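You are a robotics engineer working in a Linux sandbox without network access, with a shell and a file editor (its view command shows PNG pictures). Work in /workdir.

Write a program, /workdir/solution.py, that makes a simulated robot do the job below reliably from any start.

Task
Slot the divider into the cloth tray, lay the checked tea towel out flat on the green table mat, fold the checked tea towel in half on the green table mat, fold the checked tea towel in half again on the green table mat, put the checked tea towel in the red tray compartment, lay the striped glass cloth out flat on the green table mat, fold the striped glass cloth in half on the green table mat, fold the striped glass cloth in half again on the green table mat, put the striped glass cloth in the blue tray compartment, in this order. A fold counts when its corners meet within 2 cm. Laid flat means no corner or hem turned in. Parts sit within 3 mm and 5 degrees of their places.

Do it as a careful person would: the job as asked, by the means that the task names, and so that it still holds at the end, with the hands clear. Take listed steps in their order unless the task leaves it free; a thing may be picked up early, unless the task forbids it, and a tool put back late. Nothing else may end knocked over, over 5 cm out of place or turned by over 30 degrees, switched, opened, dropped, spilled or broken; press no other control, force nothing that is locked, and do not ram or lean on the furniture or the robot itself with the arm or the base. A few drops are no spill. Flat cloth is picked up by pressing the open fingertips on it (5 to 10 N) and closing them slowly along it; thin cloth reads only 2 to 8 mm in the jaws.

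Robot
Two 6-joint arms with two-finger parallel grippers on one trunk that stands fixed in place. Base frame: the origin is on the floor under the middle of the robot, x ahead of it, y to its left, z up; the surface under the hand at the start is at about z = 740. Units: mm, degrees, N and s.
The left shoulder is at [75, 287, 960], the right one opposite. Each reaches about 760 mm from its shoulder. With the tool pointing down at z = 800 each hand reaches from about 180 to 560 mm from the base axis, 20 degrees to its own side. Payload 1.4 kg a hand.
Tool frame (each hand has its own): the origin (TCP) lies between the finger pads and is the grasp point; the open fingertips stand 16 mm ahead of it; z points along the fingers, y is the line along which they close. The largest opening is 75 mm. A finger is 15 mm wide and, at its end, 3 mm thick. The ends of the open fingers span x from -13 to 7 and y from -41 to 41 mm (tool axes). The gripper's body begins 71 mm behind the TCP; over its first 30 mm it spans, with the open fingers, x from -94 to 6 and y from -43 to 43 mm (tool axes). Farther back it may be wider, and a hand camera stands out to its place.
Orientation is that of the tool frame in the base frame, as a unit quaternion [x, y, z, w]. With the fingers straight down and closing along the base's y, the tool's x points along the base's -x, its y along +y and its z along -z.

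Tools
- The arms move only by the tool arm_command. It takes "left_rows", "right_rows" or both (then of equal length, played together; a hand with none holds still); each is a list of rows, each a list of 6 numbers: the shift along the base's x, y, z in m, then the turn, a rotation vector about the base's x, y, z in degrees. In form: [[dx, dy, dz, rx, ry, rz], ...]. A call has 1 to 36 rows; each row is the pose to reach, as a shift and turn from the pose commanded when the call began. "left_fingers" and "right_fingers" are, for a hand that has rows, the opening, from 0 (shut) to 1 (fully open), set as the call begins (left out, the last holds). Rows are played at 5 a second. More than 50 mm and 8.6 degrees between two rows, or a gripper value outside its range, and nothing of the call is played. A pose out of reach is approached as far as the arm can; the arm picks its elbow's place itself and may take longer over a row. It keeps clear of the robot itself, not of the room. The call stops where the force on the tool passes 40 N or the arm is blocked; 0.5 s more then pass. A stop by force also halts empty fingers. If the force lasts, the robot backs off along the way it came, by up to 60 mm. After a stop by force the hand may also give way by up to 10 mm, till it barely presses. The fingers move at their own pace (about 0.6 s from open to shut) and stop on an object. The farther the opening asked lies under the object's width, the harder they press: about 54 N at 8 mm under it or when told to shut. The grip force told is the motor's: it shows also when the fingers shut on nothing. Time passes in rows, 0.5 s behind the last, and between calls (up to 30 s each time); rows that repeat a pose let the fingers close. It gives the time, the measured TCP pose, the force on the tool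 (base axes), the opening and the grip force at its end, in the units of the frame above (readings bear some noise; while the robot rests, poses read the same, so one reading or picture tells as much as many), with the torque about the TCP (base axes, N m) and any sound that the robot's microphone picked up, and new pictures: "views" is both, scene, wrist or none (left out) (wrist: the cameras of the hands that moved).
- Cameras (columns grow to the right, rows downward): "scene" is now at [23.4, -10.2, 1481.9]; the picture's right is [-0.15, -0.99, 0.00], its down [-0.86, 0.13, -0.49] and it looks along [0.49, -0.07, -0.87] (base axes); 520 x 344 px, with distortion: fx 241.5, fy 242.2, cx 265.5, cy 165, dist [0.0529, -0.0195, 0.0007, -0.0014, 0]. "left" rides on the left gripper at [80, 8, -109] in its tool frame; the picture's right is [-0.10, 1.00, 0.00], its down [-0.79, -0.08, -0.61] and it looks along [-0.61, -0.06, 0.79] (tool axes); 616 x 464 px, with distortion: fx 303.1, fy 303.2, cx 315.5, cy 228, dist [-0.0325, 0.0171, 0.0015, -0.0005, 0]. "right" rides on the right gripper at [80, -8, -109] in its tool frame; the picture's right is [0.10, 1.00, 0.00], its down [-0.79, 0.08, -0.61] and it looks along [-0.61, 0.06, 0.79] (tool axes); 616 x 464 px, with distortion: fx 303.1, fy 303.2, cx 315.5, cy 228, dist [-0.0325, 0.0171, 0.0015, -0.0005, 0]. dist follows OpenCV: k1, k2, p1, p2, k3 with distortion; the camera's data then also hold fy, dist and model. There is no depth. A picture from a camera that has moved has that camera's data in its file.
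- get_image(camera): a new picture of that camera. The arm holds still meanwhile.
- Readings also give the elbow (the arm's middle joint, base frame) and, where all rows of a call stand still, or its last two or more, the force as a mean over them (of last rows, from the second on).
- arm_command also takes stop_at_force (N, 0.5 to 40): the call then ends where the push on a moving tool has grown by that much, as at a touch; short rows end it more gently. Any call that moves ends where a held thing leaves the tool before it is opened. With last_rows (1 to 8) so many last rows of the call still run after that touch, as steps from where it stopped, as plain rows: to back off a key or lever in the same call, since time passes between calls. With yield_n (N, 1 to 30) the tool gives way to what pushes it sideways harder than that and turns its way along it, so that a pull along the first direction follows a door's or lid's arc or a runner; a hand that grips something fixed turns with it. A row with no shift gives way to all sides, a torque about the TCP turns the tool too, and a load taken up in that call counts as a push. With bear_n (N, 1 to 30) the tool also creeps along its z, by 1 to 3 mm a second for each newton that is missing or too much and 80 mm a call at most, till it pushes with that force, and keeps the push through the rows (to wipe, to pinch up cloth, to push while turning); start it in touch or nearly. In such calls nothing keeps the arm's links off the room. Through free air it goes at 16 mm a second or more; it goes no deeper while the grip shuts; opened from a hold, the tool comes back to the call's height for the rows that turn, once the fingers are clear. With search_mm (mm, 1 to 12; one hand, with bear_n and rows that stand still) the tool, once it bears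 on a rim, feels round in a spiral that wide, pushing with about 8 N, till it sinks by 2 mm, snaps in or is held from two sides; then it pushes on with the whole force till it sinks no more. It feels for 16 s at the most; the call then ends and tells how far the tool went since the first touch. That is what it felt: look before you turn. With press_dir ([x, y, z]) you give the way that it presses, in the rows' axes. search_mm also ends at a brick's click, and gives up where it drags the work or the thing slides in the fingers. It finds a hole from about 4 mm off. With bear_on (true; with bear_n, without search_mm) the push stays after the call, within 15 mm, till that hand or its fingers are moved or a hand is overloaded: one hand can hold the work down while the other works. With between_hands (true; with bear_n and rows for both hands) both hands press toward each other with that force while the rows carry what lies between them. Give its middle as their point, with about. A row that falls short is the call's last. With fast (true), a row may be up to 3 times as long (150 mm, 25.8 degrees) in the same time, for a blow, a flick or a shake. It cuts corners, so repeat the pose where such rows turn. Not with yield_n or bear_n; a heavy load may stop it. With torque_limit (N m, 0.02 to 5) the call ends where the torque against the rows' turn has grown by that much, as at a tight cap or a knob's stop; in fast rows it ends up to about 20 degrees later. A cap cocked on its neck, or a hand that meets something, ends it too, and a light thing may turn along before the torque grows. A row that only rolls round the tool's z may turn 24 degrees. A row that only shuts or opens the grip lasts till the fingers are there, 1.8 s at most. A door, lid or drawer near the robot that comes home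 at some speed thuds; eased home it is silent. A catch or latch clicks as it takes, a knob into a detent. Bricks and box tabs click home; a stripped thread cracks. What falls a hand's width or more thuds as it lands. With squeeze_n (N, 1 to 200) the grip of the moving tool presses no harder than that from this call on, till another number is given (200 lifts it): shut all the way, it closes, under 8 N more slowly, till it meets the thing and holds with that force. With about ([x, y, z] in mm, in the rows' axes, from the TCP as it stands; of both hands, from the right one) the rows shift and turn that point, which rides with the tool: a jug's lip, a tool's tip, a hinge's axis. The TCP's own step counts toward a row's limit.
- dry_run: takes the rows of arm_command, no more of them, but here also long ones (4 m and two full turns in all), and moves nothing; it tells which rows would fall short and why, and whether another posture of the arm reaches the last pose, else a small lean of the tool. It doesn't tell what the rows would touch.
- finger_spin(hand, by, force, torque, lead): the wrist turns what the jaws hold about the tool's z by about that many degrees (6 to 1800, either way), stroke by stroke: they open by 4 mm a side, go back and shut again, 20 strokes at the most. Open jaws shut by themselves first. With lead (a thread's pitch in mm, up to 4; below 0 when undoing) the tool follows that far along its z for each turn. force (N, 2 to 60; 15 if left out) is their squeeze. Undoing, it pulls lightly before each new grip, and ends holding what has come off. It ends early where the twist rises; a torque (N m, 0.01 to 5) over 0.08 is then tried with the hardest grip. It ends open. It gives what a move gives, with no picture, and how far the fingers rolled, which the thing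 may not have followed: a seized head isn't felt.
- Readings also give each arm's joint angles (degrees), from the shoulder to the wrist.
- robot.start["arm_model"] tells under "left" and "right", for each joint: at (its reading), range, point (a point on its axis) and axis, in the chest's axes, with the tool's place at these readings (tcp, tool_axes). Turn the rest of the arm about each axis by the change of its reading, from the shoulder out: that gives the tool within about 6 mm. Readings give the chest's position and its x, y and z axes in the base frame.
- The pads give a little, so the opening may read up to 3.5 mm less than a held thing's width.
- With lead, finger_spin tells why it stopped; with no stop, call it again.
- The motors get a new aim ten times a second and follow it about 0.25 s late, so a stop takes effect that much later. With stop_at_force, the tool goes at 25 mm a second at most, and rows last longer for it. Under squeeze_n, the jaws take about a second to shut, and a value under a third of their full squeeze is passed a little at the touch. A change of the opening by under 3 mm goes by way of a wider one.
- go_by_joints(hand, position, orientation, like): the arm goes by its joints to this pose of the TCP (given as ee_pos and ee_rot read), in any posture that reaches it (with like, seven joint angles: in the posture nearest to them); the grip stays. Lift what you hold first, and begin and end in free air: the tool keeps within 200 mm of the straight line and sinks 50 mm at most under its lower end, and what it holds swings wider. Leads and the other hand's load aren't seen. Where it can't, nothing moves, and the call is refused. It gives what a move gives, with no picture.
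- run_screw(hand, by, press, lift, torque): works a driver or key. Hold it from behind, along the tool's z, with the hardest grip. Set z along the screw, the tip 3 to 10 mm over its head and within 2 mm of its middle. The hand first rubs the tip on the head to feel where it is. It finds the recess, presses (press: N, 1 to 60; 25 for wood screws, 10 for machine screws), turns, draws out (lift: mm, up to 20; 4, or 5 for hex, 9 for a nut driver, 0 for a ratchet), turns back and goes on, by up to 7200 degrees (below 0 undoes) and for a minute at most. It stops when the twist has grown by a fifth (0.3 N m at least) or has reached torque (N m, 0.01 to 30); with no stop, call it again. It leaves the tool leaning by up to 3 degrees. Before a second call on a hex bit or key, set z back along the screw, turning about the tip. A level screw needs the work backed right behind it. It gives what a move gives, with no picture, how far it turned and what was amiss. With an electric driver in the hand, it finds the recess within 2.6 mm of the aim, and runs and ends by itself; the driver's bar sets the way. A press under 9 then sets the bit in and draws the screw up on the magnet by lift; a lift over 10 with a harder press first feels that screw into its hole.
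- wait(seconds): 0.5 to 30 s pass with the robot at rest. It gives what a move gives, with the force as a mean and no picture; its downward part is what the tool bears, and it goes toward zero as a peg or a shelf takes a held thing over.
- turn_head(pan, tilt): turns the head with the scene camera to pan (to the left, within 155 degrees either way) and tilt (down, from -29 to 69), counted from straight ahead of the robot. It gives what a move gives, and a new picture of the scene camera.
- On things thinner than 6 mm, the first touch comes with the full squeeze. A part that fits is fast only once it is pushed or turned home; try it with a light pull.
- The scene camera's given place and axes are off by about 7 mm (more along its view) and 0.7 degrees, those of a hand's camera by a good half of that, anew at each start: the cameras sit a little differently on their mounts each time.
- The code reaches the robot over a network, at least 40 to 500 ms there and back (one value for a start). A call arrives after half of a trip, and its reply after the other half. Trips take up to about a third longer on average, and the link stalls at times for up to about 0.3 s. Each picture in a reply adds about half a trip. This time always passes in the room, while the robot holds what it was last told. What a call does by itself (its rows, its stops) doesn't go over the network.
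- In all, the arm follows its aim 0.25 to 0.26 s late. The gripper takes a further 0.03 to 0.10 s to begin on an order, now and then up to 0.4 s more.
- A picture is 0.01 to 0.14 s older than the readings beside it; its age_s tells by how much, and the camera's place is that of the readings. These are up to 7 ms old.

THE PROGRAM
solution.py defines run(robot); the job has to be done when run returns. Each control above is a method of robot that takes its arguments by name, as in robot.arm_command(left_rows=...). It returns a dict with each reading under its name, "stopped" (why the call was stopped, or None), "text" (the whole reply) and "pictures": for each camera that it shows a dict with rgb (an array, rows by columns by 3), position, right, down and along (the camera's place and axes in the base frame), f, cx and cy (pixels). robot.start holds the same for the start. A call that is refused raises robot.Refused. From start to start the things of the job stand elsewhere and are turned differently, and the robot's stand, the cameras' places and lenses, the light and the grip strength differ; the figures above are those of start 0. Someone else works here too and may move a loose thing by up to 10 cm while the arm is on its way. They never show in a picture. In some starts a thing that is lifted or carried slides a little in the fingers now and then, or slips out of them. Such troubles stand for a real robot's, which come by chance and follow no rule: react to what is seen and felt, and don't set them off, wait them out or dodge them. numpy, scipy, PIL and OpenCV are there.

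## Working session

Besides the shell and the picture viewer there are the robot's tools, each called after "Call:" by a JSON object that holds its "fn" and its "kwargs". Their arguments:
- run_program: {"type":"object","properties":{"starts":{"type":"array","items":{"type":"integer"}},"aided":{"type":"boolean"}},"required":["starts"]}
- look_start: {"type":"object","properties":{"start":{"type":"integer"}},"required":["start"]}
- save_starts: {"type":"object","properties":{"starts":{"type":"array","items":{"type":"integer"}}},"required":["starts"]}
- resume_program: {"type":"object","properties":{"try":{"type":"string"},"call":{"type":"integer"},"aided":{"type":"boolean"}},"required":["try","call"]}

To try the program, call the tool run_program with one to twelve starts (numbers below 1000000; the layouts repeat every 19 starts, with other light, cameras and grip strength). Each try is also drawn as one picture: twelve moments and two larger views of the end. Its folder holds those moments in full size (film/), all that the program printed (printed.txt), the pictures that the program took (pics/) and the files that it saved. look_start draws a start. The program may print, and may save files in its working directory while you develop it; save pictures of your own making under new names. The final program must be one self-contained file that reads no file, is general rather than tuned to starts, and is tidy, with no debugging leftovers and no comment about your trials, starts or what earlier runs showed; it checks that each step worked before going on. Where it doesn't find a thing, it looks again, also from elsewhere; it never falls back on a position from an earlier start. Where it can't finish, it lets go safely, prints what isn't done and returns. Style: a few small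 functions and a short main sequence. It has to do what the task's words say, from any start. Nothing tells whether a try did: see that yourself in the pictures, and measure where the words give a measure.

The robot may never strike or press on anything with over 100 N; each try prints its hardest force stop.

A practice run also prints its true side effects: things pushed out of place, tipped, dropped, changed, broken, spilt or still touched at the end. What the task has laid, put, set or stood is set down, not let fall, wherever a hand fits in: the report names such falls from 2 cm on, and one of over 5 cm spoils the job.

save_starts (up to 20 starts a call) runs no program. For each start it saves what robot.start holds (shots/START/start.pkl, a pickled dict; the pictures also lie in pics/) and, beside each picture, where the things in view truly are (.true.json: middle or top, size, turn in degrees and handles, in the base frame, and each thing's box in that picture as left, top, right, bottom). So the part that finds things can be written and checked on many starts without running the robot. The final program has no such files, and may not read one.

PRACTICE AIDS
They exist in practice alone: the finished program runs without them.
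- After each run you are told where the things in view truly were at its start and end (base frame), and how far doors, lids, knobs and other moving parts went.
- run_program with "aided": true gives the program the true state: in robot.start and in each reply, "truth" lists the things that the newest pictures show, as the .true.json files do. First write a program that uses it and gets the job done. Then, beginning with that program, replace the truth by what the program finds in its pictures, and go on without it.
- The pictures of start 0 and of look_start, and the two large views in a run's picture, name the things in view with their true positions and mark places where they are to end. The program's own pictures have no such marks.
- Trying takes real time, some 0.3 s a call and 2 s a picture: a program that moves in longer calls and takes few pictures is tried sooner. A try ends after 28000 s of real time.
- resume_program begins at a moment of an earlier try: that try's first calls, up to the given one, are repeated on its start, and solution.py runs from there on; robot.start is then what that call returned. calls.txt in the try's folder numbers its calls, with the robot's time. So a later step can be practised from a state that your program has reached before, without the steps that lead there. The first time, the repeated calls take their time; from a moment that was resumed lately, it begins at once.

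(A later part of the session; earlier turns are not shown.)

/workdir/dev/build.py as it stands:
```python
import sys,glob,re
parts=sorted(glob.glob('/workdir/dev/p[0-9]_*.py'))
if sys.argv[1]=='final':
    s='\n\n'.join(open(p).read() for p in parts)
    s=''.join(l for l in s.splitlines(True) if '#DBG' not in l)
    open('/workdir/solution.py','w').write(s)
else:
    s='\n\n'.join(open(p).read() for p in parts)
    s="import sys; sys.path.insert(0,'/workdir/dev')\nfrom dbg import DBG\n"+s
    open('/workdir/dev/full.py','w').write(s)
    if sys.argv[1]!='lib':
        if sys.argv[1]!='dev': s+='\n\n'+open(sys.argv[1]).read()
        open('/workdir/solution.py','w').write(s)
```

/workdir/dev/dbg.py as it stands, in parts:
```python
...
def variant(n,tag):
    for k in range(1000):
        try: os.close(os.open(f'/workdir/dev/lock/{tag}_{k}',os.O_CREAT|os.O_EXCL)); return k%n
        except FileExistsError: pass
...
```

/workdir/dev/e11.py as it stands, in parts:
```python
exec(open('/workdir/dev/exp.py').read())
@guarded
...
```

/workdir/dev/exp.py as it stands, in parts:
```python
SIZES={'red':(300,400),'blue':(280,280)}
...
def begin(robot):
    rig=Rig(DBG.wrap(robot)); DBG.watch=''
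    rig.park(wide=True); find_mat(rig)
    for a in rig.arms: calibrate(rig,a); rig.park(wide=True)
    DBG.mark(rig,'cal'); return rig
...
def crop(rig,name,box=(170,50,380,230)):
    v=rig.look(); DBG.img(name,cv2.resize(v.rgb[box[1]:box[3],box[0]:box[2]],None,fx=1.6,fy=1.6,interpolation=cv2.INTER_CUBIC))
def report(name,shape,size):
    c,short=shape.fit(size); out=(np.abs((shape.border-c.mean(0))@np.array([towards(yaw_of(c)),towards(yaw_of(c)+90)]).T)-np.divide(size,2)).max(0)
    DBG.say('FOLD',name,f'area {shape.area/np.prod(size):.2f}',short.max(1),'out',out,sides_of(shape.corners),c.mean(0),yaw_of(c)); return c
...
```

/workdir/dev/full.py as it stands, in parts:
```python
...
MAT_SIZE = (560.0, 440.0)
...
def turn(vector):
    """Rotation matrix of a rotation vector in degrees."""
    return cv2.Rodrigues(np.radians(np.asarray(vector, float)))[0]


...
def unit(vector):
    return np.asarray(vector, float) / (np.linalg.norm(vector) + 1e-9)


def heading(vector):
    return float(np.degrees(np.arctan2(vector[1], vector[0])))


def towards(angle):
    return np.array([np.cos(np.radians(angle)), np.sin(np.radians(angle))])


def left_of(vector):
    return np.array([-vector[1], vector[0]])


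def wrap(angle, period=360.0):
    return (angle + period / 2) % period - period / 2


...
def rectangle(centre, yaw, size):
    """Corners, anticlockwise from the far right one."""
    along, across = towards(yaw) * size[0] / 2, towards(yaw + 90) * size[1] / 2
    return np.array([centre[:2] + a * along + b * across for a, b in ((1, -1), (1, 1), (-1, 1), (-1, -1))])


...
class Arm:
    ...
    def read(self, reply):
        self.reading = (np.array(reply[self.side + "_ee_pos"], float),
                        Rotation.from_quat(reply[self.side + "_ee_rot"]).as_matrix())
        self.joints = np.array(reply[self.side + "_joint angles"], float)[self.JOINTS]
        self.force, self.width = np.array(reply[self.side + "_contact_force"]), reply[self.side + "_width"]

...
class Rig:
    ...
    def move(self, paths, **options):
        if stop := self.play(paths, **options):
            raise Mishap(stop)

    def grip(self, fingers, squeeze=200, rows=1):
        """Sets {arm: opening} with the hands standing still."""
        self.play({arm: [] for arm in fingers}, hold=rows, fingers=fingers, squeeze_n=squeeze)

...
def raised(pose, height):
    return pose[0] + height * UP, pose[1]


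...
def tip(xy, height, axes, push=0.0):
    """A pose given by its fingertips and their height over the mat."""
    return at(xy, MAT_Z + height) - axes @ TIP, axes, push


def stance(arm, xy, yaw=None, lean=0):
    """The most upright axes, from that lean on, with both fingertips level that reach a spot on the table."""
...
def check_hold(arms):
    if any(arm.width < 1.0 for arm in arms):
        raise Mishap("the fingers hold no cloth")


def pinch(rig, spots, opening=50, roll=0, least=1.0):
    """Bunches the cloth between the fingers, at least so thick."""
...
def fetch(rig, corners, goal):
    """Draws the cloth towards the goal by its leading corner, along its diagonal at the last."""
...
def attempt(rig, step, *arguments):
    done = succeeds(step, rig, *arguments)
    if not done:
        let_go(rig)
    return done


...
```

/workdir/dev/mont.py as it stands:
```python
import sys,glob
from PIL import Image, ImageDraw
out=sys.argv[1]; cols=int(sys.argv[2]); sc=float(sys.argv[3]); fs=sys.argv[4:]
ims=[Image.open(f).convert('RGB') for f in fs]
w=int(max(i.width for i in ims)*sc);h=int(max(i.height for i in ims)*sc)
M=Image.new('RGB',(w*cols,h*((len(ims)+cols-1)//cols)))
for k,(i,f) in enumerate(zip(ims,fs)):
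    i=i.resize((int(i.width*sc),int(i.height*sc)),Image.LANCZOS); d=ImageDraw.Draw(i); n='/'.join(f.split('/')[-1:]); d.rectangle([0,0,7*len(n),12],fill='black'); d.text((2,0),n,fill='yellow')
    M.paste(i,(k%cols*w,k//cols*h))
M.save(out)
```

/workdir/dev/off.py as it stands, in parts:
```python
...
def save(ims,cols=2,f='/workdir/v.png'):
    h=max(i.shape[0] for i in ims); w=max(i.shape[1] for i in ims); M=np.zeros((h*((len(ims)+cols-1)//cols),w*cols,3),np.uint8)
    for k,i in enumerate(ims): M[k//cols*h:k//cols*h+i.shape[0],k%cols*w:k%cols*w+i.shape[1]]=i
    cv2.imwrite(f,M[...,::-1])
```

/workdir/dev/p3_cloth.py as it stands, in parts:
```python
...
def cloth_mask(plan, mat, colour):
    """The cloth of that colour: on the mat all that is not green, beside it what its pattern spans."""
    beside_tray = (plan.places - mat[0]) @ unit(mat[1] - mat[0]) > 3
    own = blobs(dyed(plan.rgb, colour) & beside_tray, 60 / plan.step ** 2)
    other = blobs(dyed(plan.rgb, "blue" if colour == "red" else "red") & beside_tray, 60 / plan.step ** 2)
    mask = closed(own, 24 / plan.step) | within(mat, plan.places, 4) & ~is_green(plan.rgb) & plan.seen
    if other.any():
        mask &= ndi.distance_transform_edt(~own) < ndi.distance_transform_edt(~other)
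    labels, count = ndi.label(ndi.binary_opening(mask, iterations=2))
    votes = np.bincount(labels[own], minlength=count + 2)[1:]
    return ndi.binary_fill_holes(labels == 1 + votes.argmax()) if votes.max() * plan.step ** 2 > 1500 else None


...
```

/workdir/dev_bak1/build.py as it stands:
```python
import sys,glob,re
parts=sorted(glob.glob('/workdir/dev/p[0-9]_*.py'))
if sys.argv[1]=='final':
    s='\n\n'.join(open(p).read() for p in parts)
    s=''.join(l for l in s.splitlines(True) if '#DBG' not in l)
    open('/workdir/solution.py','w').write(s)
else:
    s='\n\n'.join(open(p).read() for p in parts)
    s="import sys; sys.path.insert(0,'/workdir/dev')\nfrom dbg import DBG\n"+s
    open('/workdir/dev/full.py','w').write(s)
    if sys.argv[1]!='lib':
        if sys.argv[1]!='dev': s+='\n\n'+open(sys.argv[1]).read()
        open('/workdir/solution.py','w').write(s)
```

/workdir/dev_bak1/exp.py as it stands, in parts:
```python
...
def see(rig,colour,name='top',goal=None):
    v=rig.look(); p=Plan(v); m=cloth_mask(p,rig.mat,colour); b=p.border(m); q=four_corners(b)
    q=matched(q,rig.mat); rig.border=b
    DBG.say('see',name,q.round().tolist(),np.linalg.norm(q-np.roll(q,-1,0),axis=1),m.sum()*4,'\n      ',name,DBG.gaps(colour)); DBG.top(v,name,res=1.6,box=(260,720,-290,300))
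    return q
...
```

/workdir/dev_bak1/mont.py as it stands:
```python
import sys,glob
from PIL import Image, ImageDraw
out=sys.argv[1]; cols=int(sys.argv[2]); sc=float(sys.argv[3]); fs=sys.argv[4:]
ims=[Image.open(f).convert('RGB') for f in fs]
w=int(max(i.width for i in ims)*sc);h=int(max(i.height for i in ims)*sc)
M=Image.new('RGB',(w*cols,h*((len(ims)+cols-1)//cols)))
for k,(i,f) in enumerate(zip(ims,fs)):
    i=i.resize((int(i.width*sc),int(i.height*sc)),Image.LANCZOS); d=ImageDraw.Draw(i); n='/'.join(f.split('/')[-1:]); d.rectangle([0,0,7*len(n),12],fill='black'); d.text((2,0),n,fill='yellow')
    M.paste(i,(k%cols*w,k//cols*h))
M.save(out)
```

```bash
cd /workdir; for s in 100 101 102 103 104; do echo "== $s"; grep -E "VARIANT|flat\?|FOLD|PUT|MISHAP|CRASH|TROUBLE|Trouble" runs/034_start$s/log.txt | cut -c1-190; done
```

```text
== 100
[53 64s] VARIANT 0
[78 107s] flat? red on 0.00 area 0.30 [202.5 122.9 220.2 220.2] [177.6 162.4 160.1 187.7] [ 99.4 236.8] 9.37 False
[87 135s] flat? red on 1.00 area 0.78 [81.2 35.4 31.9 81.2] [315.7 310.4 370.7 226.4] [ 16.7 -50.9] -15.88 False
[99 169s] flat? red on 1.00 area 0.95 [61.   4.6 12.9 61. ] [327.8 310.5 395.3 292.7] [ 23.9 -29.2] -7.27 False
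[111 201s] flat? red on 1.00 area 0.88 [31.1 34.6 34.6 34.3] [370.  271.  365.7 258.2] [-19.6  -9.9] 2.48 False
[123 233s] flat? red on 1.00 area 0.89 [42.2 29.5 17.4 42.2] [365.5 262.4 386.4 255.9] [42.4 -7.3] -0.02 False
[135 265s] flat? red on 1.00 area 0.88 [31.3 52.1 52.1 31.5] [373.9 264.5 348.  257.9] [-31.4   3.2] 1.12 False
[147 298s] flat? red on 1.00 area 0.90 [39.4 24.1 20.5 39.4] [363.1 262.1 382.7 262.3] [ 42.3 -11.2] 0.36 False
[159 329s] flat? red on 1.00 area 0.87 [28.  43.9 43.9 32.2] [379.4 255.1 370.2 255.1] [-28.9  -1.4] 5.4 False
[171 362s] flat? red on 1.00 area 0.84 [42.5 39.  37.9 42.5] [361.2 238.  380.3 261.3] [52.6 -5.9] -2.38 False
[183 392s] flat? red on 1.00 area 0.85 [45.4 47.8 47.8 45.4] [375.4 257.9 362.4 248.8] [-35.7   5.7] 12.37 False
[195 424s] flat? red on 1.00 area 0.86 [37.  77.1 77.1 37. ] [371.2 216.2 384.1 264.6] [ 35.3 -10.8] 6.2 False
[207 455s] flat? red on 1.00 area 0.83 [46.7 46.7 44.2 38. ] [362.3 222.6 364.1 257.1] [-25.6  17.4] 4.35 False
[219 486s] flat? red on 1.00 area 0.86 [37.9 56.7 56.7 37.9] [374.  215.6 376.6 260.2] [43.  -0.7] -0.03 False
[231 518s] flat? red on 1.00 area 0.83 [53.5 74.4 74.4 53.5] [378.8 226.5 345.1 244.8] [-33.5   0.9] 14.65 False
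[243 549s] flat? red on 1.00 area 0.86 [45.  68.1 68.1 45. ] [360.  262.9 316.2 256.7] [38.7 -0.2] 6.7 False
[255 581s] flat? red on 1.00 area 0.84 [43.6 61.2 61.2 34.1] [341.6 235.8 332.7 281.7] [-11.2   9.8] 6.29 False
[265 609s] CRASH Traceback (most recent call last):
    raise Trouble(f"the {colour} cloth would not lie flat")
<run_path>.Trouble: the red cloth would not lie flat
== 101
[53 64s] VARIANT 3
[79 111s] flat? red on 0.00 area 0.29 [204.8 125.5 224.  224. ] [176.7 161.7 160.2 192.7] [102.3 232.6] 9.92 False
[88 137s] flat? red on 1.00 area 0.78 [58.2 57.1 53.6 58.2] [314.9 311.6 356.  256.4] [ 20.6 -29.9] -13.86 False
[100 171s] flat? red on 1.00 area 1.00 [28.7  3.7 10.  28.7] [351.8 313.5 388.  302.6] [13.2 -3.5] -0.34 True
[107 185s] flat? red on 1.00 area 1.01 [12.6  4.1 10.2 12.6] [382.3 302.1 388.1 298. ] [ 9.8 -9.4] -1.59 False
[114 196s] flat? red on 1.00 area 1.03 [10.7  2.4  4.2 10.7] [384.3 312.  398.4 306.2] [ 1.2 -6.4] -1.38 True
[134 243s] FOLD half area 1.07 [11.8  5.5 10.8 11.8] out [18.4  5.7] [187.1 302.7 194.  313.3] [479.8 -72. ] 7.08
[150 282s] FOLD quarter area 1.13 [13.6  6.8 10.8 13.6] out [12.6 16. ] [190.4 148.9 192.  149.5] [416.1 -77.1] 7.56
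[155 291s] PUT D [ 376.  -151.4] [ 567.5 -470.9] 12 188.49
[171 333s] flat? blue on 0.00 area 0.53 [100.7  91.6  49.7 100.7] [240.7 170.  229.5 174.5] [-32.3 305.5] -4.64 False
[180 357s] flat? blue on 0.96 area 1.01 [19.4  7.1  6.5 19.4] [268.4 280.9 284.4 279.2] [14.9 84.4] -24.22 False
[187 371s] flat? blue on 1.00 area 1.02 [14.1  3.9  8.5 14.1] [275.8 279.  274.5 280.7] [-9.4  1. ] 0.59 True
[194 383s] flat? blue on 1.00 area 1.03 [3.  1.8 8.5 8.5] [286.7 282.9 283.1 281.4] [-11.   -5.6] -1.78 True
[214 432s] FOLD half area 1.07 [-1.  10.2 10.2  6.3] out [8.6 7.8] [146.7 288.2 131.  267.7] [452.3 -66.3] 6.99
[230 476s] FOLD quarter area 1.09 [ 2.7 10.6 10.6  5.6] out [ 5.2 11.5] [142.9 139.6 130.6 140.2] [395.8 -79.9] 10.25
[235 484s] PUT A [ 410.5 -137.5] [ 410.9 -444.9] 0 96.74
== 102
[53 70s] VARIANT 2
[78 115s] flat? red on 0.00 area 0.30 [200.8 123.  220.2 220.2] [179.1 164.8 158.1 190.2] [102.7 236.8] 9.59 False
[87 143s] flat? red on 1.00 area 0.81 [71.1 38.8 35.2 71.1] [340.3 310.3 367.4 221.3] [ 26.  -32.9] -16.09 False
[99 177s] flat? red on 1.00 area 0.93 [49.5  6.1 16.7 49.5] [354.2 310.8 382.6 264.9] [ 23.4 -36.2] -4.33 False
[111 210s] flat? red on 1.00 area 0.89 [38.4 16.2 25.4 38.4] [376.3 309.  380.  246.1] [ 0.2 -2.4] -3.27 True
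[123 242s] flat? red on 1.00 area 0.93 [33.5 14.7 26.7 33.5] [374.3 305.9 387.6 252.4] [ 13.1 -15.4] 2.16 False
[135 275s] flat? red on 1.00 area 0.89 [44.4 35.5 35.5 44.4] [386.  269.3 374.4 252.4] [-14.1  -3.3] 7.17 False
[147 308s] flat? red on 1.00 area 0.91 [26.7 25.  25.  26.7] [391.7 263.1 391.3 268.7] [ 31.5 -10.3] 1.35 False
[154 320s] flat? red on 1.00 area 0.93 [24.7 24.6 24.6 24.7] [390.1 271.4 374.  272.4] [-14.6   9. ] 3.03 False
[161 335s] flat? red on 1.00 area 0.93 [24.  25.9 25.9 24. ] [390.  264.3 384.9 270.6] [13.3  0.8] 0.56 True
[168 349s] flat? red on 1.00 area 0.89 [33.5 30.1 18.9 20.5] [380.8 266.3 381.9 269.6] [19.7 -0.1] 1.71 False
[180 382s] flat? red on 1.00 area 0.87 [21.1 45.1 45.1 39.3] [396.5 257.4 368.8 254.1] [-29.9  -1.1] 3.23 False
[192 415s] flat? red on 1.00 area 0.88 [33.9 33.5 32.6 32.6] [363.8 256.4 373.9 262.7] [36.4  5.4] -4.45 False
[204 448s] flat? red on 1.00 area 0.87 [43.  36.9 36.9 43. ] [384.5 264.2 365.6 256.1] [-20.6   6.1] 9.81 False
[216 481s] flat? red on 1.00 area 0.85 [43.2 43.2 30.  31.1] [357.4 238.1 378.6 265.8] [32.3  2.8] -4.35 False
[228 513s] flat? red on 1.00 area 0.85 [54.9 44.7 44.7 54.9] [390.  249.8 364.1 244.7] [-16.5  -1.1] 10.22 False
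[240 546s] flat? red on 1.00 area 0.84 [42.  42.  32.6 29.3] [371.4 244.1 372.3 257.5] [37.  4.] -5.01 False
[250 576s] CRASH Traceback (most recent call last):
    raise Trouble(f"the {colour} cloth would not lie flat")
<run_path>.Trouble: the red cloth would not lie flat
== 103
[53 65s] VARIANT 1
[78 110s] flat? red on 0.00 area 0.30 [248.1 124.1 181.  248.1] [152.8 142.4 202.8 198.4] [193.4 239.5] -2.33 False
[87 137s] flat? red on 1.00 area 0.82 [85.7  5.4 37.3 85.7] [324.3 310.3 381.5 248.5] [  8.6 -65.9] -17.13 False
[99 171s] flat? red on 1.00 area 1.01 [24.2  3.5 11.  24.2] [369.8 306.3 388.1 292.2] [  7.5 -13.5] -1.89 False
[106 184s] flat? red on 1.00 area 1.03 [ 3.9  1.6 10.5 10.5] [394.3 312.2 392.9 301.4] [  3.5 -11. ] -1.31 True
[126 233s] FOLD half area 1.08 [ 0.3  0.1 -0.2 -0.2] out [12.3  8.6] [210.  308.1 208.2 300.9] [486.1 -79.9] 2.43
[142 277s] FOLD quarter area 1.24 [2.4 2.  9.2 9.2] out [22.5 23.3] [207.9 153.7 207.9 142.3] [415.  -85.6] 2.22
[147 287s] PUT B [359.5 -87.4] [ 643.8 -420.3] 0 108.02
[163 334s] flat? blue on 0.01 area 0.54 [105.  105.   53.1  74.2] [236.7 173.3 224.9 186.6] [-27.5 352.7] -5.91 False
[172 358s] flat? blue on 0.97 area 0.91 [17.1 14.1 37.2 37.2] [267.  280.1 245.8 254.4] [16.  82.2] -24.17 False
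[184 391s] flat? blue on 1.00 area 1.01 [27.1  2.8  7.4 27.1] [248.  282.  289.5 284.6] [ 15.3 -15.5] 1.04 False
[191 403s] flat? blue on 1.00 area 1.01 [24.5  3.2  6.9 24.5] [254.3 278.1 283.6 287.9] [ 0.7 -8.4] -1.36 True
[198 416s] flat? blue on 1.00 area 1.02 [19.   1.4  8.1 19. ] [266.1 292.  293.3 269.9] [ -7.2 -16.3] -5.34 False
[205 431s] flat? blue on 1.00 area 1.01 [17.7  6.7  6.7 17.7] [267.8 268.3 283.3 288.3] [ -1.9 -14.1] 1.31 True
[212 444s] flat? blue on 1.00 area 1.03 [17.3  2.3  6.9 17.3] [268.9 291.3 283.5 281.6] [ -2.5 -23.4] -3.08 False
[224 476s] flat? blue on 1.00 area 0.95 [17.3  8.  26.8 26.8] [265.3 281.  247.8 259.7] [ -3.7 -17.8] -2.6 False
[231 491s] flat? blue on 1.00 area 1.01 [17.   9.3 13.6 17. ] [269.6 276.1 266.3 281.3] [ -2.6 -10.7] 3.17 False
[238 505s] flat? blue on 1.00 area 1.01 [13.7  2.2 17.3 17.3] [266.6 286.4 269.7 270.3] [-5.  -9.6] -2.63 True
[245 516s] flat? blue on 1.00 area 1.02 [14.4  2.4 10.  14.4] [264.4 287.5 274.7 278. ] [ -7.4 -12.8] -2.42 False
[252 531s] flat? blue on 1.00 area 1.02 [14.1  2.6 12.2 14.1] [271.  280.3 279.9 276.2] [ -2.5 -10.6] 1.46 True
[272 577s] FOLD half area 1.06 [-0.3  9.3  9.3  8.7] out [13.4  8.1] [141.4 294.8 119.  285.2] [469.5 -77.2] 12.44
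[288 622s] FOLD quarter area 1.14 [ 0.8  1.7 11.1 11.1] out [15.6  7.9] [143.7 163.3 145.2 130.6] [ 393.1 -105.1] 7.1
[293 631s] PUT D [ 361.5 -162.7] [ 442.8 -458.4] 0 152.04
== 104
[53 66s] VARIANT 4
[78 110s] flat? red on 0.00 area 0.29 [202.5 125.4 222.8 222.8] [173.3 162.8 159.1 196.5] [103.  233.8] 9.41 False
[87 138s] flat? red on 1.00 area 0.81 [93.1  3.8 47.8 93.1] [321.7 313.4 382.1 226.9] [  9.6 -71.2] -18.34 False
[99 173s] flat? red on 1.00 area 1.01 [19.2  6.6 10.8 19.2] [357.6 299.9 407.2 302. ] [ 15.4 -13.6] -2.23 False
[106 186s] flat? red on 1.00 area 1.03 [4.5 3.5 8.3 8.3] [389.4 310.7 397.6 302.4] [ -0.5 -13.7] -2.63 False
[113 201s] flat? red on 1.00 area 1.03 [8.4 1.8 9.3 9.3] [384.  306.  395.7 298.4] [-2.4 -7.3] 0.1 True
[133 251s] FOLD half area 1.08 [11.9  4.8  4.8 13.4] out [15.7  5.4] [184.2 310.1 202.6 316. ] [501.8 -95.7] -3.17
[149 297s] FOLD quarter area 1.20 [-2.  -1.5  2.2  2.2] out [17.1  9.9] [200.2 161.7 201.1 158.6] [ 424.5 -101.4] -3.84
[154 306s] PUT E [ 421.7 -183. ] [ 665. -489.] 36 160.69
[170 344s] flat? blue on 0.01 area 0.53 [107.3 107.3  54.3  75.5] [234.9 173.2 212.6 186.9] [-26.3 353.7] -6.07 False
[179 368s] flat? blue on 0.97 area 0.94 [ 7.8 12.4 34.3 34.3] [280.  285.2 251.6 250.6] [21.4 85.8] -24.52 False
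[191 402s] flat? blue on 1.00 area 1.03 [20.   8.1  4.9 20. ] [242.  277.  290.2 292.9] [ 21.7 -19.1] 0.08 False
[198 414s] flat? blue on 1.00 area 1.04 [19.1  1.2  5.3 19.1] [257.3 273.1 289.2 280.1] [ 2.3 -6.5] -1.1 True
[205 427s] flat? blue on 1.00 area 1.02 [14.7  3.8  7.  14.7] [259.  279.2 288.7 280.1] [  0.5 -19.4] -2.91 False
[212 442s] flat? blue on 1.00 area 1.03 [14.5  2.2  7.  14.5] [268.5 281.3 278.1 283.4] [  1.4 -13.8] -0.18 True
[219 456s] flat? blue on 1.00 area 1.03 [15.   2.8  5.9 15. ] [267.1 287.3 292.2 274.7] [ -1.8 -21.7] -4.15 False
[231 489s] flat? blue on 1.00 area 0.93 [19.2 19.2 18.9 20.7] [260.6 242.5 269.  271.6] [ 3.  -8.4] 1.58 True
[238 503s] flat? blue on 1.00 area 0.97 [27.7 27.7 18.3 19.1] [266.7 228.  276.9 270.8] [13.2 -1.8] -4.98 False
[245 515s] flat? blue on 1.00 area 1.00 [17.7 17.7 15.5 15.8] [258.9 240.1 277.8 291.2] [-8.5 -3.8] 1.14 True
[252 529s] flat? blue on 1.00 area 0.98 [21.3 21.3 16.1 16.6] [258.2 242.4 283.5 275.9] [-0.5 -3.1] -6.57 False
[259 542s] flat? blue on 1.00 area 0.98 [22.8 22.8 12.5 14.1] [260.2 239.9 280.4 289.9] [ -2.3 -12.9] -0.48 True
[271 573s] flat? blue on 1.00 area 0.98 [30.4 25.  13.2 30.4] [238.1 244.6 286.6 286.1] [29.3 -0.8] -9.2 False
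[283 606s] flat? blue on 1.00 area 0.96 [24.4 24.7 24.7 24.4] [251.1 243.7 262.6 283. ] [-9.5  8.5] 6.27 False
[290 620s] flat? blue on 1.00 area 0.98 [19.1 22.5 22.5 19.1] [258.1 240.3 266.4 268.1] [-1.2 -2.5] -1.76 True
[297 633s] flat? blue on 1.00 area 0.96 [19.9 19.9 16.1 16.9] [252.8 246.  258.1 279.5] [  0.9 -12.4] -1.71 True
[302 643s] CRASH Traceback (most recent call last):
    raise Trouble(f"the {colour} cloth would not lie flat")
<run_path>.Trouble: the blue cloth would not lie flat
```

```bash
cd /workdir && python3 dev/rows.py 034 'flat|half|quarter|put' 0.7
```

```text
(1466, 567)
```

View /workdir/v.png

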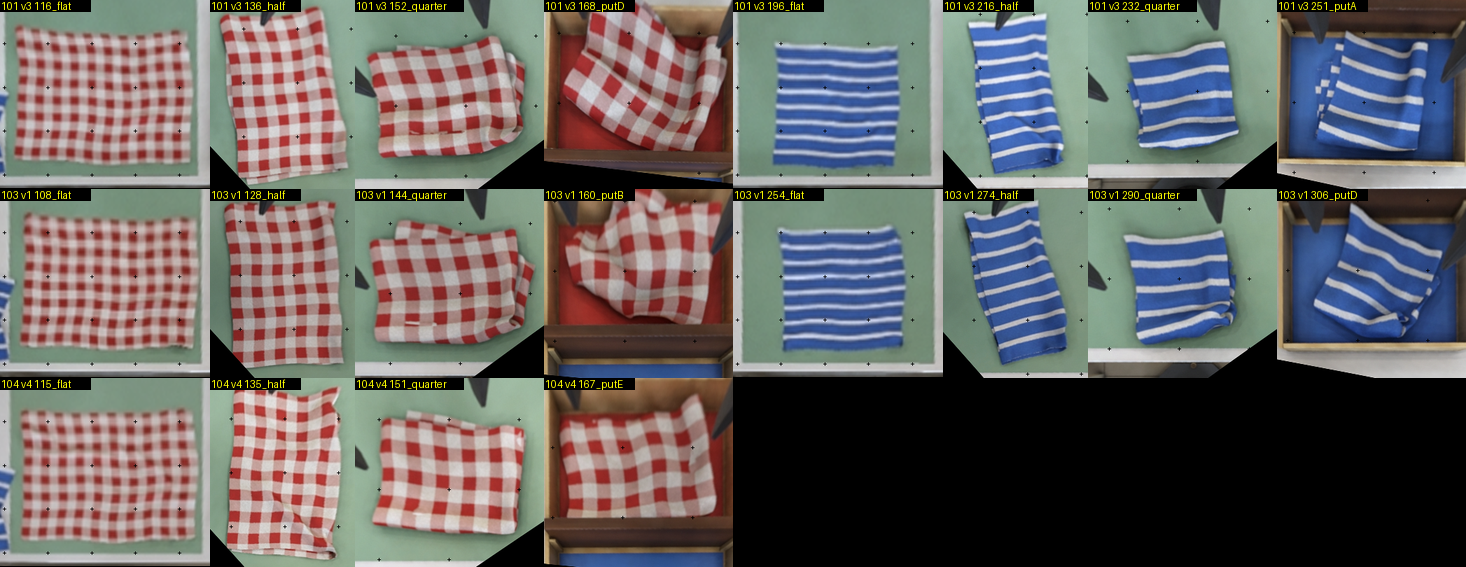

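```bash
cd /workdir && python3 dev/mont.py /workdir/v.png 5 0.85 $(ls runs/034_start100/x_*_top.png | head -5) $(ls runs/034_start102/x_*_top.png | head -10)
```

```text
(no output)
```

View /workdir/v.png

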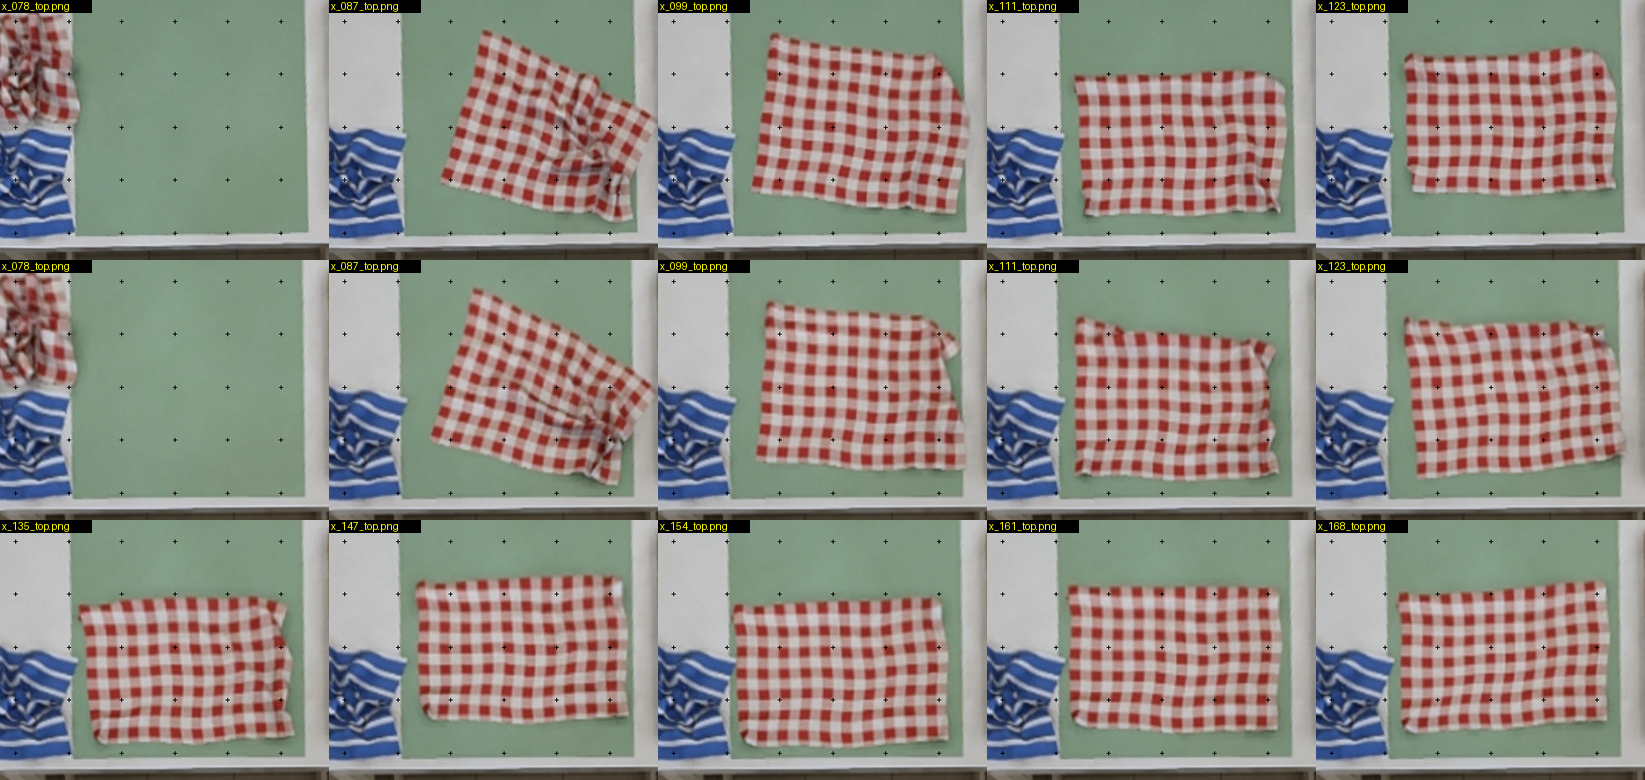

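```bash
cd /workdir && ls runs/034_start102/x_*scene.png | head -20 | tr '\n' ' '; sed -n '/^\[99 /,/^\[135 /p' runs/034_start102/log.txt | cut -c1-200; python3 - <<'E'
from PIL import Image
import glob
fs=[f'/workdir/runs/034_start102/x_{n:03d}_scene.png' for n in (95,107,119,131,143,176)]
M=Image.new('RGB',(3*540,2*450))
for k,f in enumerate(fs):
    try: M.paste(Image.open(f).crop((150,40,366,220)).resize((540,450),Image.BICUBIC),(k%3*540,k//3*450))
    except Exception as e: print(e)
M.save('/workdir/v.png')
E
```

```text
runs/034_start102/x_054_scene.png runs/034_start102/x_055_scene.png runs/034_start102/x_078_scene.png runs/034_start102/x_087_scene.png runs/034_start102/x_095_scene.png runs/034_start102/x_099_scene.png runs/034_start102/x_107_scene.png runs/034_start102/x_111_scene.png runs/034_start102/x_119_scene.png runs/034_start102/x_123_scene.png runs/034_start102/x_131_scene.png runs/034_start102/x_135_scene.png runs/034_start102/x_143_scene.png runs/034_start102/x_147_scene.png runs/034_start102/x_154_scene.png runs/034_start102/x_161_scene.png runs/034_start102/x_168_scene.png runs/034_start102/x_176_scene.png runs/034_start102/x_180_scene.png runs/034_start102/x_188_scene.png [99 177s] flat? red on 1.00 area 0.93 [49.5  6.1 16.7 49.5] [354.2 310.8 382.6 264.9] [ 23.4 -36.2] -4.33 False
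[100 181s]   . touch |l [380.5 117.5 784.2] e[ 0.5 -1.4  1.1] Fz1 w50.0 t-0.1 |r [ 362.7 -218.   784.3] e[0.9 0.2 1.2] Fz0 w50.5 t0.0 
[101 182s]   . touch |l [381.7 117.7 767.3] e[ 1.8 -1.2  1.2] Fz0 w50.0 t-0.1 |r [ 362.9 -217.5  767.5] e[1.1 0.7 1.4] Fz1 w50.5 t0.0 
[102 184s]   . touch |l [375.8 121.3 759.3] e[-2.3  1.2 -0.8] Fz7 w50.0 t-0.1 |r [ 358.4 -219.7  761.4] e[-2.2 -0.8  1.3] Fz10 w50.2 t-0.2 
[103 189s]   . pinch.grip |l [375.1 111.5 759.3] e[-3.  -8.6 -0.8] Fz7 w3.0 t-2.2 |r [ 359.6 -216.1  761.6] e[-1.1  2.8  1.5] Fz9 w8.5 t0.5 
[104 190s]   . pinch.grip |l [374.9 110.8 759.4] e[-3.2 -9.3 -0.8] Fz8 w2.3 t-2.3 |r [ 360.  -214.4  761.7] e[-0.7  4.5  1.6] Fz10 w2.3 t0.9 
[105 191s]   . hang |l [377.9 111.  820.5] e[-0.2 -9.1  0.4] Fz-2 w2.3 t-2.0 |r [ 360.1 -213.3  818.9] e[-0.6  5.6 -1.2] Fz-0 w2.3 t1.7 
[106 198s]   . hang |l [ 636.9  143.8 1076.8] e[ -4.2 -12.6   4.7] Fz1 w2.3 t9.2 |r [ 643.2 -188.1 1075.6] e[-1.8 12.8  3.5] Fz-2 w2.3 t-2.0 
[108 206s]   . hang |l [349.6 137.  766.4] e[  6.7 -16.4   4.3] Fz1 w2.3 t-2.6 |r [ 350.9 -190.3  766.5] e[ 4.  13.6  4.4] Fz3 w2.3 t2.9 
[109 207s]   . hang.grip |l [346.  148.8 764.7] e[ 3.1 -4.6  2.6] Fz1 w40.3 t-0.5 |r [ 349.5 -200.4  765.3] e[2.7 3.6 3.2] Fz3 w40.3 t0.5 
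[110 210s]   . see.park |l [320.9 352.8 959.1] e[-3.3 -3.2 -0.9] Fz-1 w40.3 t-0.0 |r [ 323.5 -354.5  961. ] e[-0.7  1.7  1. ] Fz0 w40.3 t0.1 
[111 210s] flat? red on 1.00 area 0.89 [38.4 16.2 25.4 38.4] [376.3 309.  380.  246.1] [ 0.2 -2.4] -3.27 True
[112 214s]   . touch |l [615.8 143.2 785.2] e[-0.1 -1.   1.7] Fz1 w50.3 t0.0 |r [ 572.2 -187.6  787.8] e[3.7 0.5 4.7] Fz1 w50.1 t-0.1 
[113 216s]   . touch |l [616.7 143.5 771. ] e[ 0.8 -0.7  4.6] Fz1 w50.3 t0.0 |r [ 570.8 -187.2  769.1] e[2.3 0.9 3. ] Fz2 w50.1 t-0.1 
[114 218s]   . touch |l [611.2 143.7 759.1] e[-3.9 -1.3 -1.4] Fz5 w50.2 t-0.4 |r [ 565.9 -188.1  760.6] e[-0.2  0.9  0.5] Fz7 w50.1 t0.2 
[115 223s]   . pinch.grip |l [610.4 139.9 758.5] e[-4.7 -5.1 -1.9] Fz5 w2.7 t-1.1 |r [ 565.  -182.6  760.7] e[-1.2  6.4  0.6] Fz8 w9.2 t1.2 
[116 224s]   . pinch.grip |l [610.4 140.  758.4] e[-4.7 -5.  -2. ] Fz6 w2.0 t-0.9 |r [ 565.2 -183.8  761.2] e[-0.9  5.2  1.1] Fz6 w1.8 t1.1 
[117 226s]   . hang |l [612.6 140.  820. ] e[-2.6 -5.  -0.5] Fz-0 w2.0 t-0.8 |r [ 564.1 -185.8  816.9] e[-2.   3.2 -3.2] Fz-1 w1.8 t0.8 
[118 231s]   . hang |l [ 303.7  144.  1072.4] e[  2.2 -10.8  -0.1] Fz0 w2.0 t-2.4 |r [ 311.9 -193.7 1073.1] e[ 3.2 10.8  1. ] Fz0 w1.8 t2.0 
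[120 238s]   . hang |l [601.3 145.  769.1] e[  1.6 -12.8   6.6] Fz-0 w2.0 t-1.6 |r [ 608.2 -189.7  766.5] e[ 1.3 11.7  4.4] Fz0 w1.8 t1.6 
[121 239s]   . hang.grip |l [599.2 154.4 763.3] e[-0.5 -3.4  0.9] Fz-0 w39.9 t-0.2 |r [ 607.6 -198.6  764.5] e[0.7 2.9 2.4] Fz2 w39.7 t0.2 
[122 242s]   . see.park |l [324.9 358.1 961.8] e[0.7 2.  1.8] Fz-0 w39.9 t-0.0 |r [ 322.4 -356.1  961.7] e[-1.8  0.2  1.7] Fz2 w39.7 t0.1 
[123 242s] flat? red on 1.00 area 0.93 [33.5 14.7 26.7 33.5] [374.3 305.9 387.6 252.4] [ 13.1 -15.4] 2.16 False
[124 246s]   . touch |l [351.  122.8 783.1] e[ 1.5 -2.1  0. ] Fz1 w49.6 t-0.1 |r [ 389.4 -215.9  784.7] e[2.4 0.9 1.6] Fz1 w49.8 t0.1 
[125 247s]   . touch |l [350.  123.5 767.3] e[ 0.4 -1.4  1.2] Fz1 w49.6 t-0.2 |r [ 388.3 -216.2  767.3] e[1.3 0.6 1.2] Fz0 w49.8 t0.1 
[126 248s]   . touch |l [345.4 126.6 759.6] e[-3.7  0.2 -0.5] Fz5 w49.7 t-0.1 |r [ 384.5 -218.2  761.5] e[-1.3 -0.8  1.4] Fz9 w49.8 t-0.2 
[127 254s]   . pinch.grip |l [345.6 118.  759.3] e[-3.6 -8.4 -0.8] Fz6 w2.9 t-1.9 |r [ 384.4 -216.5  761.5] e[-1.4  0.9  1.4] Fz9 w5.0 t0.4 
[128 255s]   . pinch.grip |l [346.  117.6 759.3] e[-3.2 -8.8 -0.8] Fz6 w2.0 t-1.9 |r [ 384.2 -215.8  761.7] e[-1.6  1.6  1.6] Fz8 w2.1 t0.8 
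[129 256s]   . hang |l [348.5 118.8 816.4] e[-0.7 -7.6 -3.7] Fz-2 w2.0 t-1.3 |r [ 384.6 -213.1  818. ] e[-1.2  4.2 -2.1] Fz-2 w2.1 t1.3 
[130 264s]   . hang |l [ 637.5  146.5 1069.6] e[-3.5 -9.8 -2.5] Fz1 w2.5 t10.6 |r [ 643.2 -192.6 1071.5] e[-1.8  8.4 -0.6] Fz-1 w2.1 t-2.0 
[132 271s]   . hang |l [346.9 141.8 764.9] e[  4.1 -11.5   2.8] Fz1 w2.5 t-2.0 |r [ 351.1 -194.7  766.7] e[4.2 9.4 4.6] Fz1 w2.1 t2.1 
[133 272s]   . hang.grip |l [344.7 148.6 763.3] e[ 2.  -4.7  1.2] Fz0 w39.9 t-0.8 |r [ 349.1 -201.6  765.4] e[2.3 2.4 3.3] Fz1 w40.0 t0.7 
[134 275s]   . see.park |l [323.7 354.6 958.5] e[-0.5 -1.4 -1.5] Fz0 w39.9 t-0.0 |r [ 325.  -356.8  961.9] e[ 0.8 -0.6  1.9] Fz-2 w40.0 t-0.0 
[135 275s] flat? red on 1.00 area 0.89 [44.4 35.5 35.5 44.4] [386.  269.3 374.4 252.4] [-14.1  -3.3] 7.17 False
```

View /workdir/v.png

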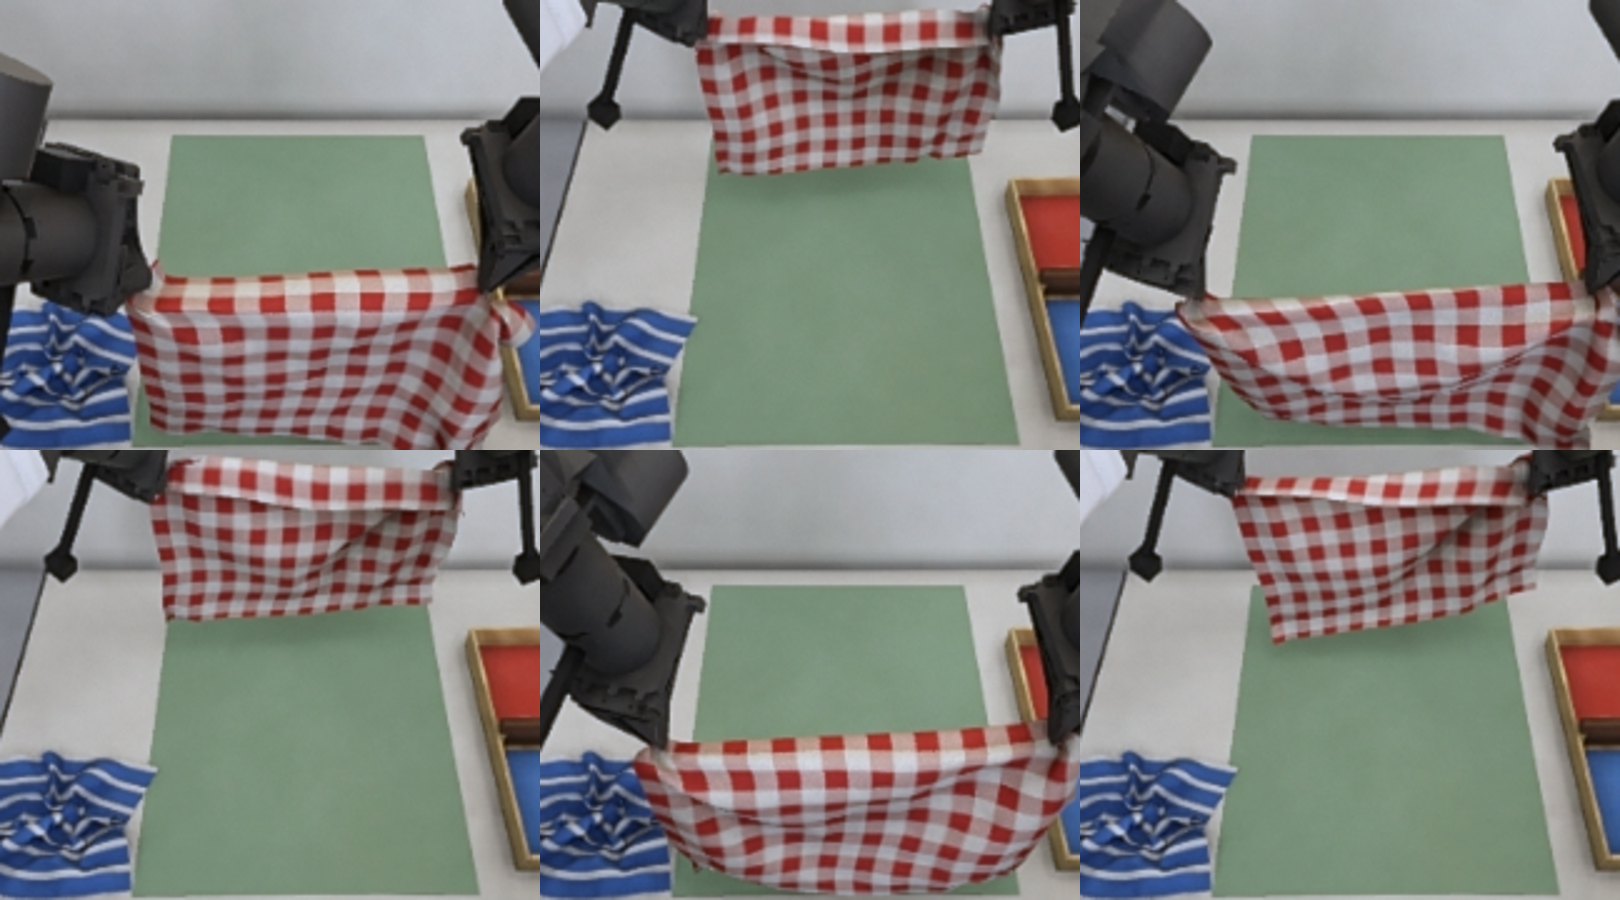

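```bash
cd /workdir && sed -i 's/unit(mat\[1\] - mat\[0\]) > 3$/unit(mat[1] - mat[0]) > -30/' dev/p3_cloth.py && grep -n "beside_tray =" dev/p3_cloth.py && cat > dev/e12.py <<'E'
exec(open('/workdir/dev/exp.py').read())
def hang2(rig,q,goal,pair,e,s,o,rel):
    reach=goal[pair].mean(0)-goal.mean(0); lay=unit(reach); depth=2*np.linalg.norm(reach)-e
    spots={}; ends={}; outs={}
    for arm,k,j in zip(rig.arms,pair,pair[::-1]):
        along=unit(q[j]-q[k]); inn=left_of(along)*np.sign(left_of(along)@(q.mean(0)-q[k])); xy=q[k]+s*along+e*inn
        spots[arm]=(xy,stance(arm,xy,wrap(heading(inn),180),12)); outs[arm]=unit(goal[k]-goal[j])
        ends[arm]=goal[k]-(s+o/2-3)*outs[arm]-e*lay,turn([0,0,wrap(heading(lay)-heading(inn),180)])@spots[arm][1]
    def carry(*steps,**k):
        rig.move({a:[tip(xy-b*lay,h,ax) for b,h in steps] for a,(xy,ax) in ends.items()},**k); check_hold(ends)
    pinch(rig,spots,o)
    rig.move({a:[raised(a.aim,60)] for a in ends},speed=100)
    carry((.5*depth,depth+25),(1.03*depth,depth+25),speed=150,hold=3); crop(rig,'hang',(150,30,370,230))
    carry((.9*depth,.9*depth),(.25*depth,.25*depth),(0,24),(0,4),speed=100,hold=1)
    if rel:
        rig.move({a:[tip(xy,1,ax,3)] for a,(xy,ax) in ends.items()},speed=50)
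        rig.move({a:[tip(xy+outs[a]*(o/2-3),1,ax,3)] for a,(xy,ax) in ends.items()},speed=90,hold=2,fingers=dict.fromkeys(ends,o),squeeze_n=200)
    else: rig.grip(dict.fromkeys(ends,o))
P=[(7,28,40,1),(7,28,40,0),(7,14,40,1),(12,35,40,1),(7,22,28,1),(3,28,40,1)]
@guarded
def run(robot):
    V=DBG.variant(8,'g'); rig=begin(robot); L,R=rig.arms; DBG.say('VARIANT',V)
    colour=['red','blue'][V%2]; size=SIZES[colour]
    goal=rectangle(rig.mat_centre+((size[0]-MAT_SIZE[0])/2+30)*towards(rig.mat_yaw),rig.mat_yaw,size)
    fetch(rig,see(rig,colour,True).corners,goal+[5,50 if colour=='red' else 10]); shape=see(rig,colour)
    for n in range(6):
        p=(n//2+[0,3,1,4][V//2])%6; DBG.say('HANG',p,P[p],'far' if n%2==0 else 'near')
        attempt(rig,hang2,shape.corners,goal,[[1,0],[2,3]][n%2],*P[p])
        shape=see(rig,colour); report('P%d'%p,shape,size)
E
python3 dev/build.py dev/e12.py
```

```text
9:    beside_tray = (plan.places - mat[0]) @ unit(mat[1] - mat[0]) > -30
```

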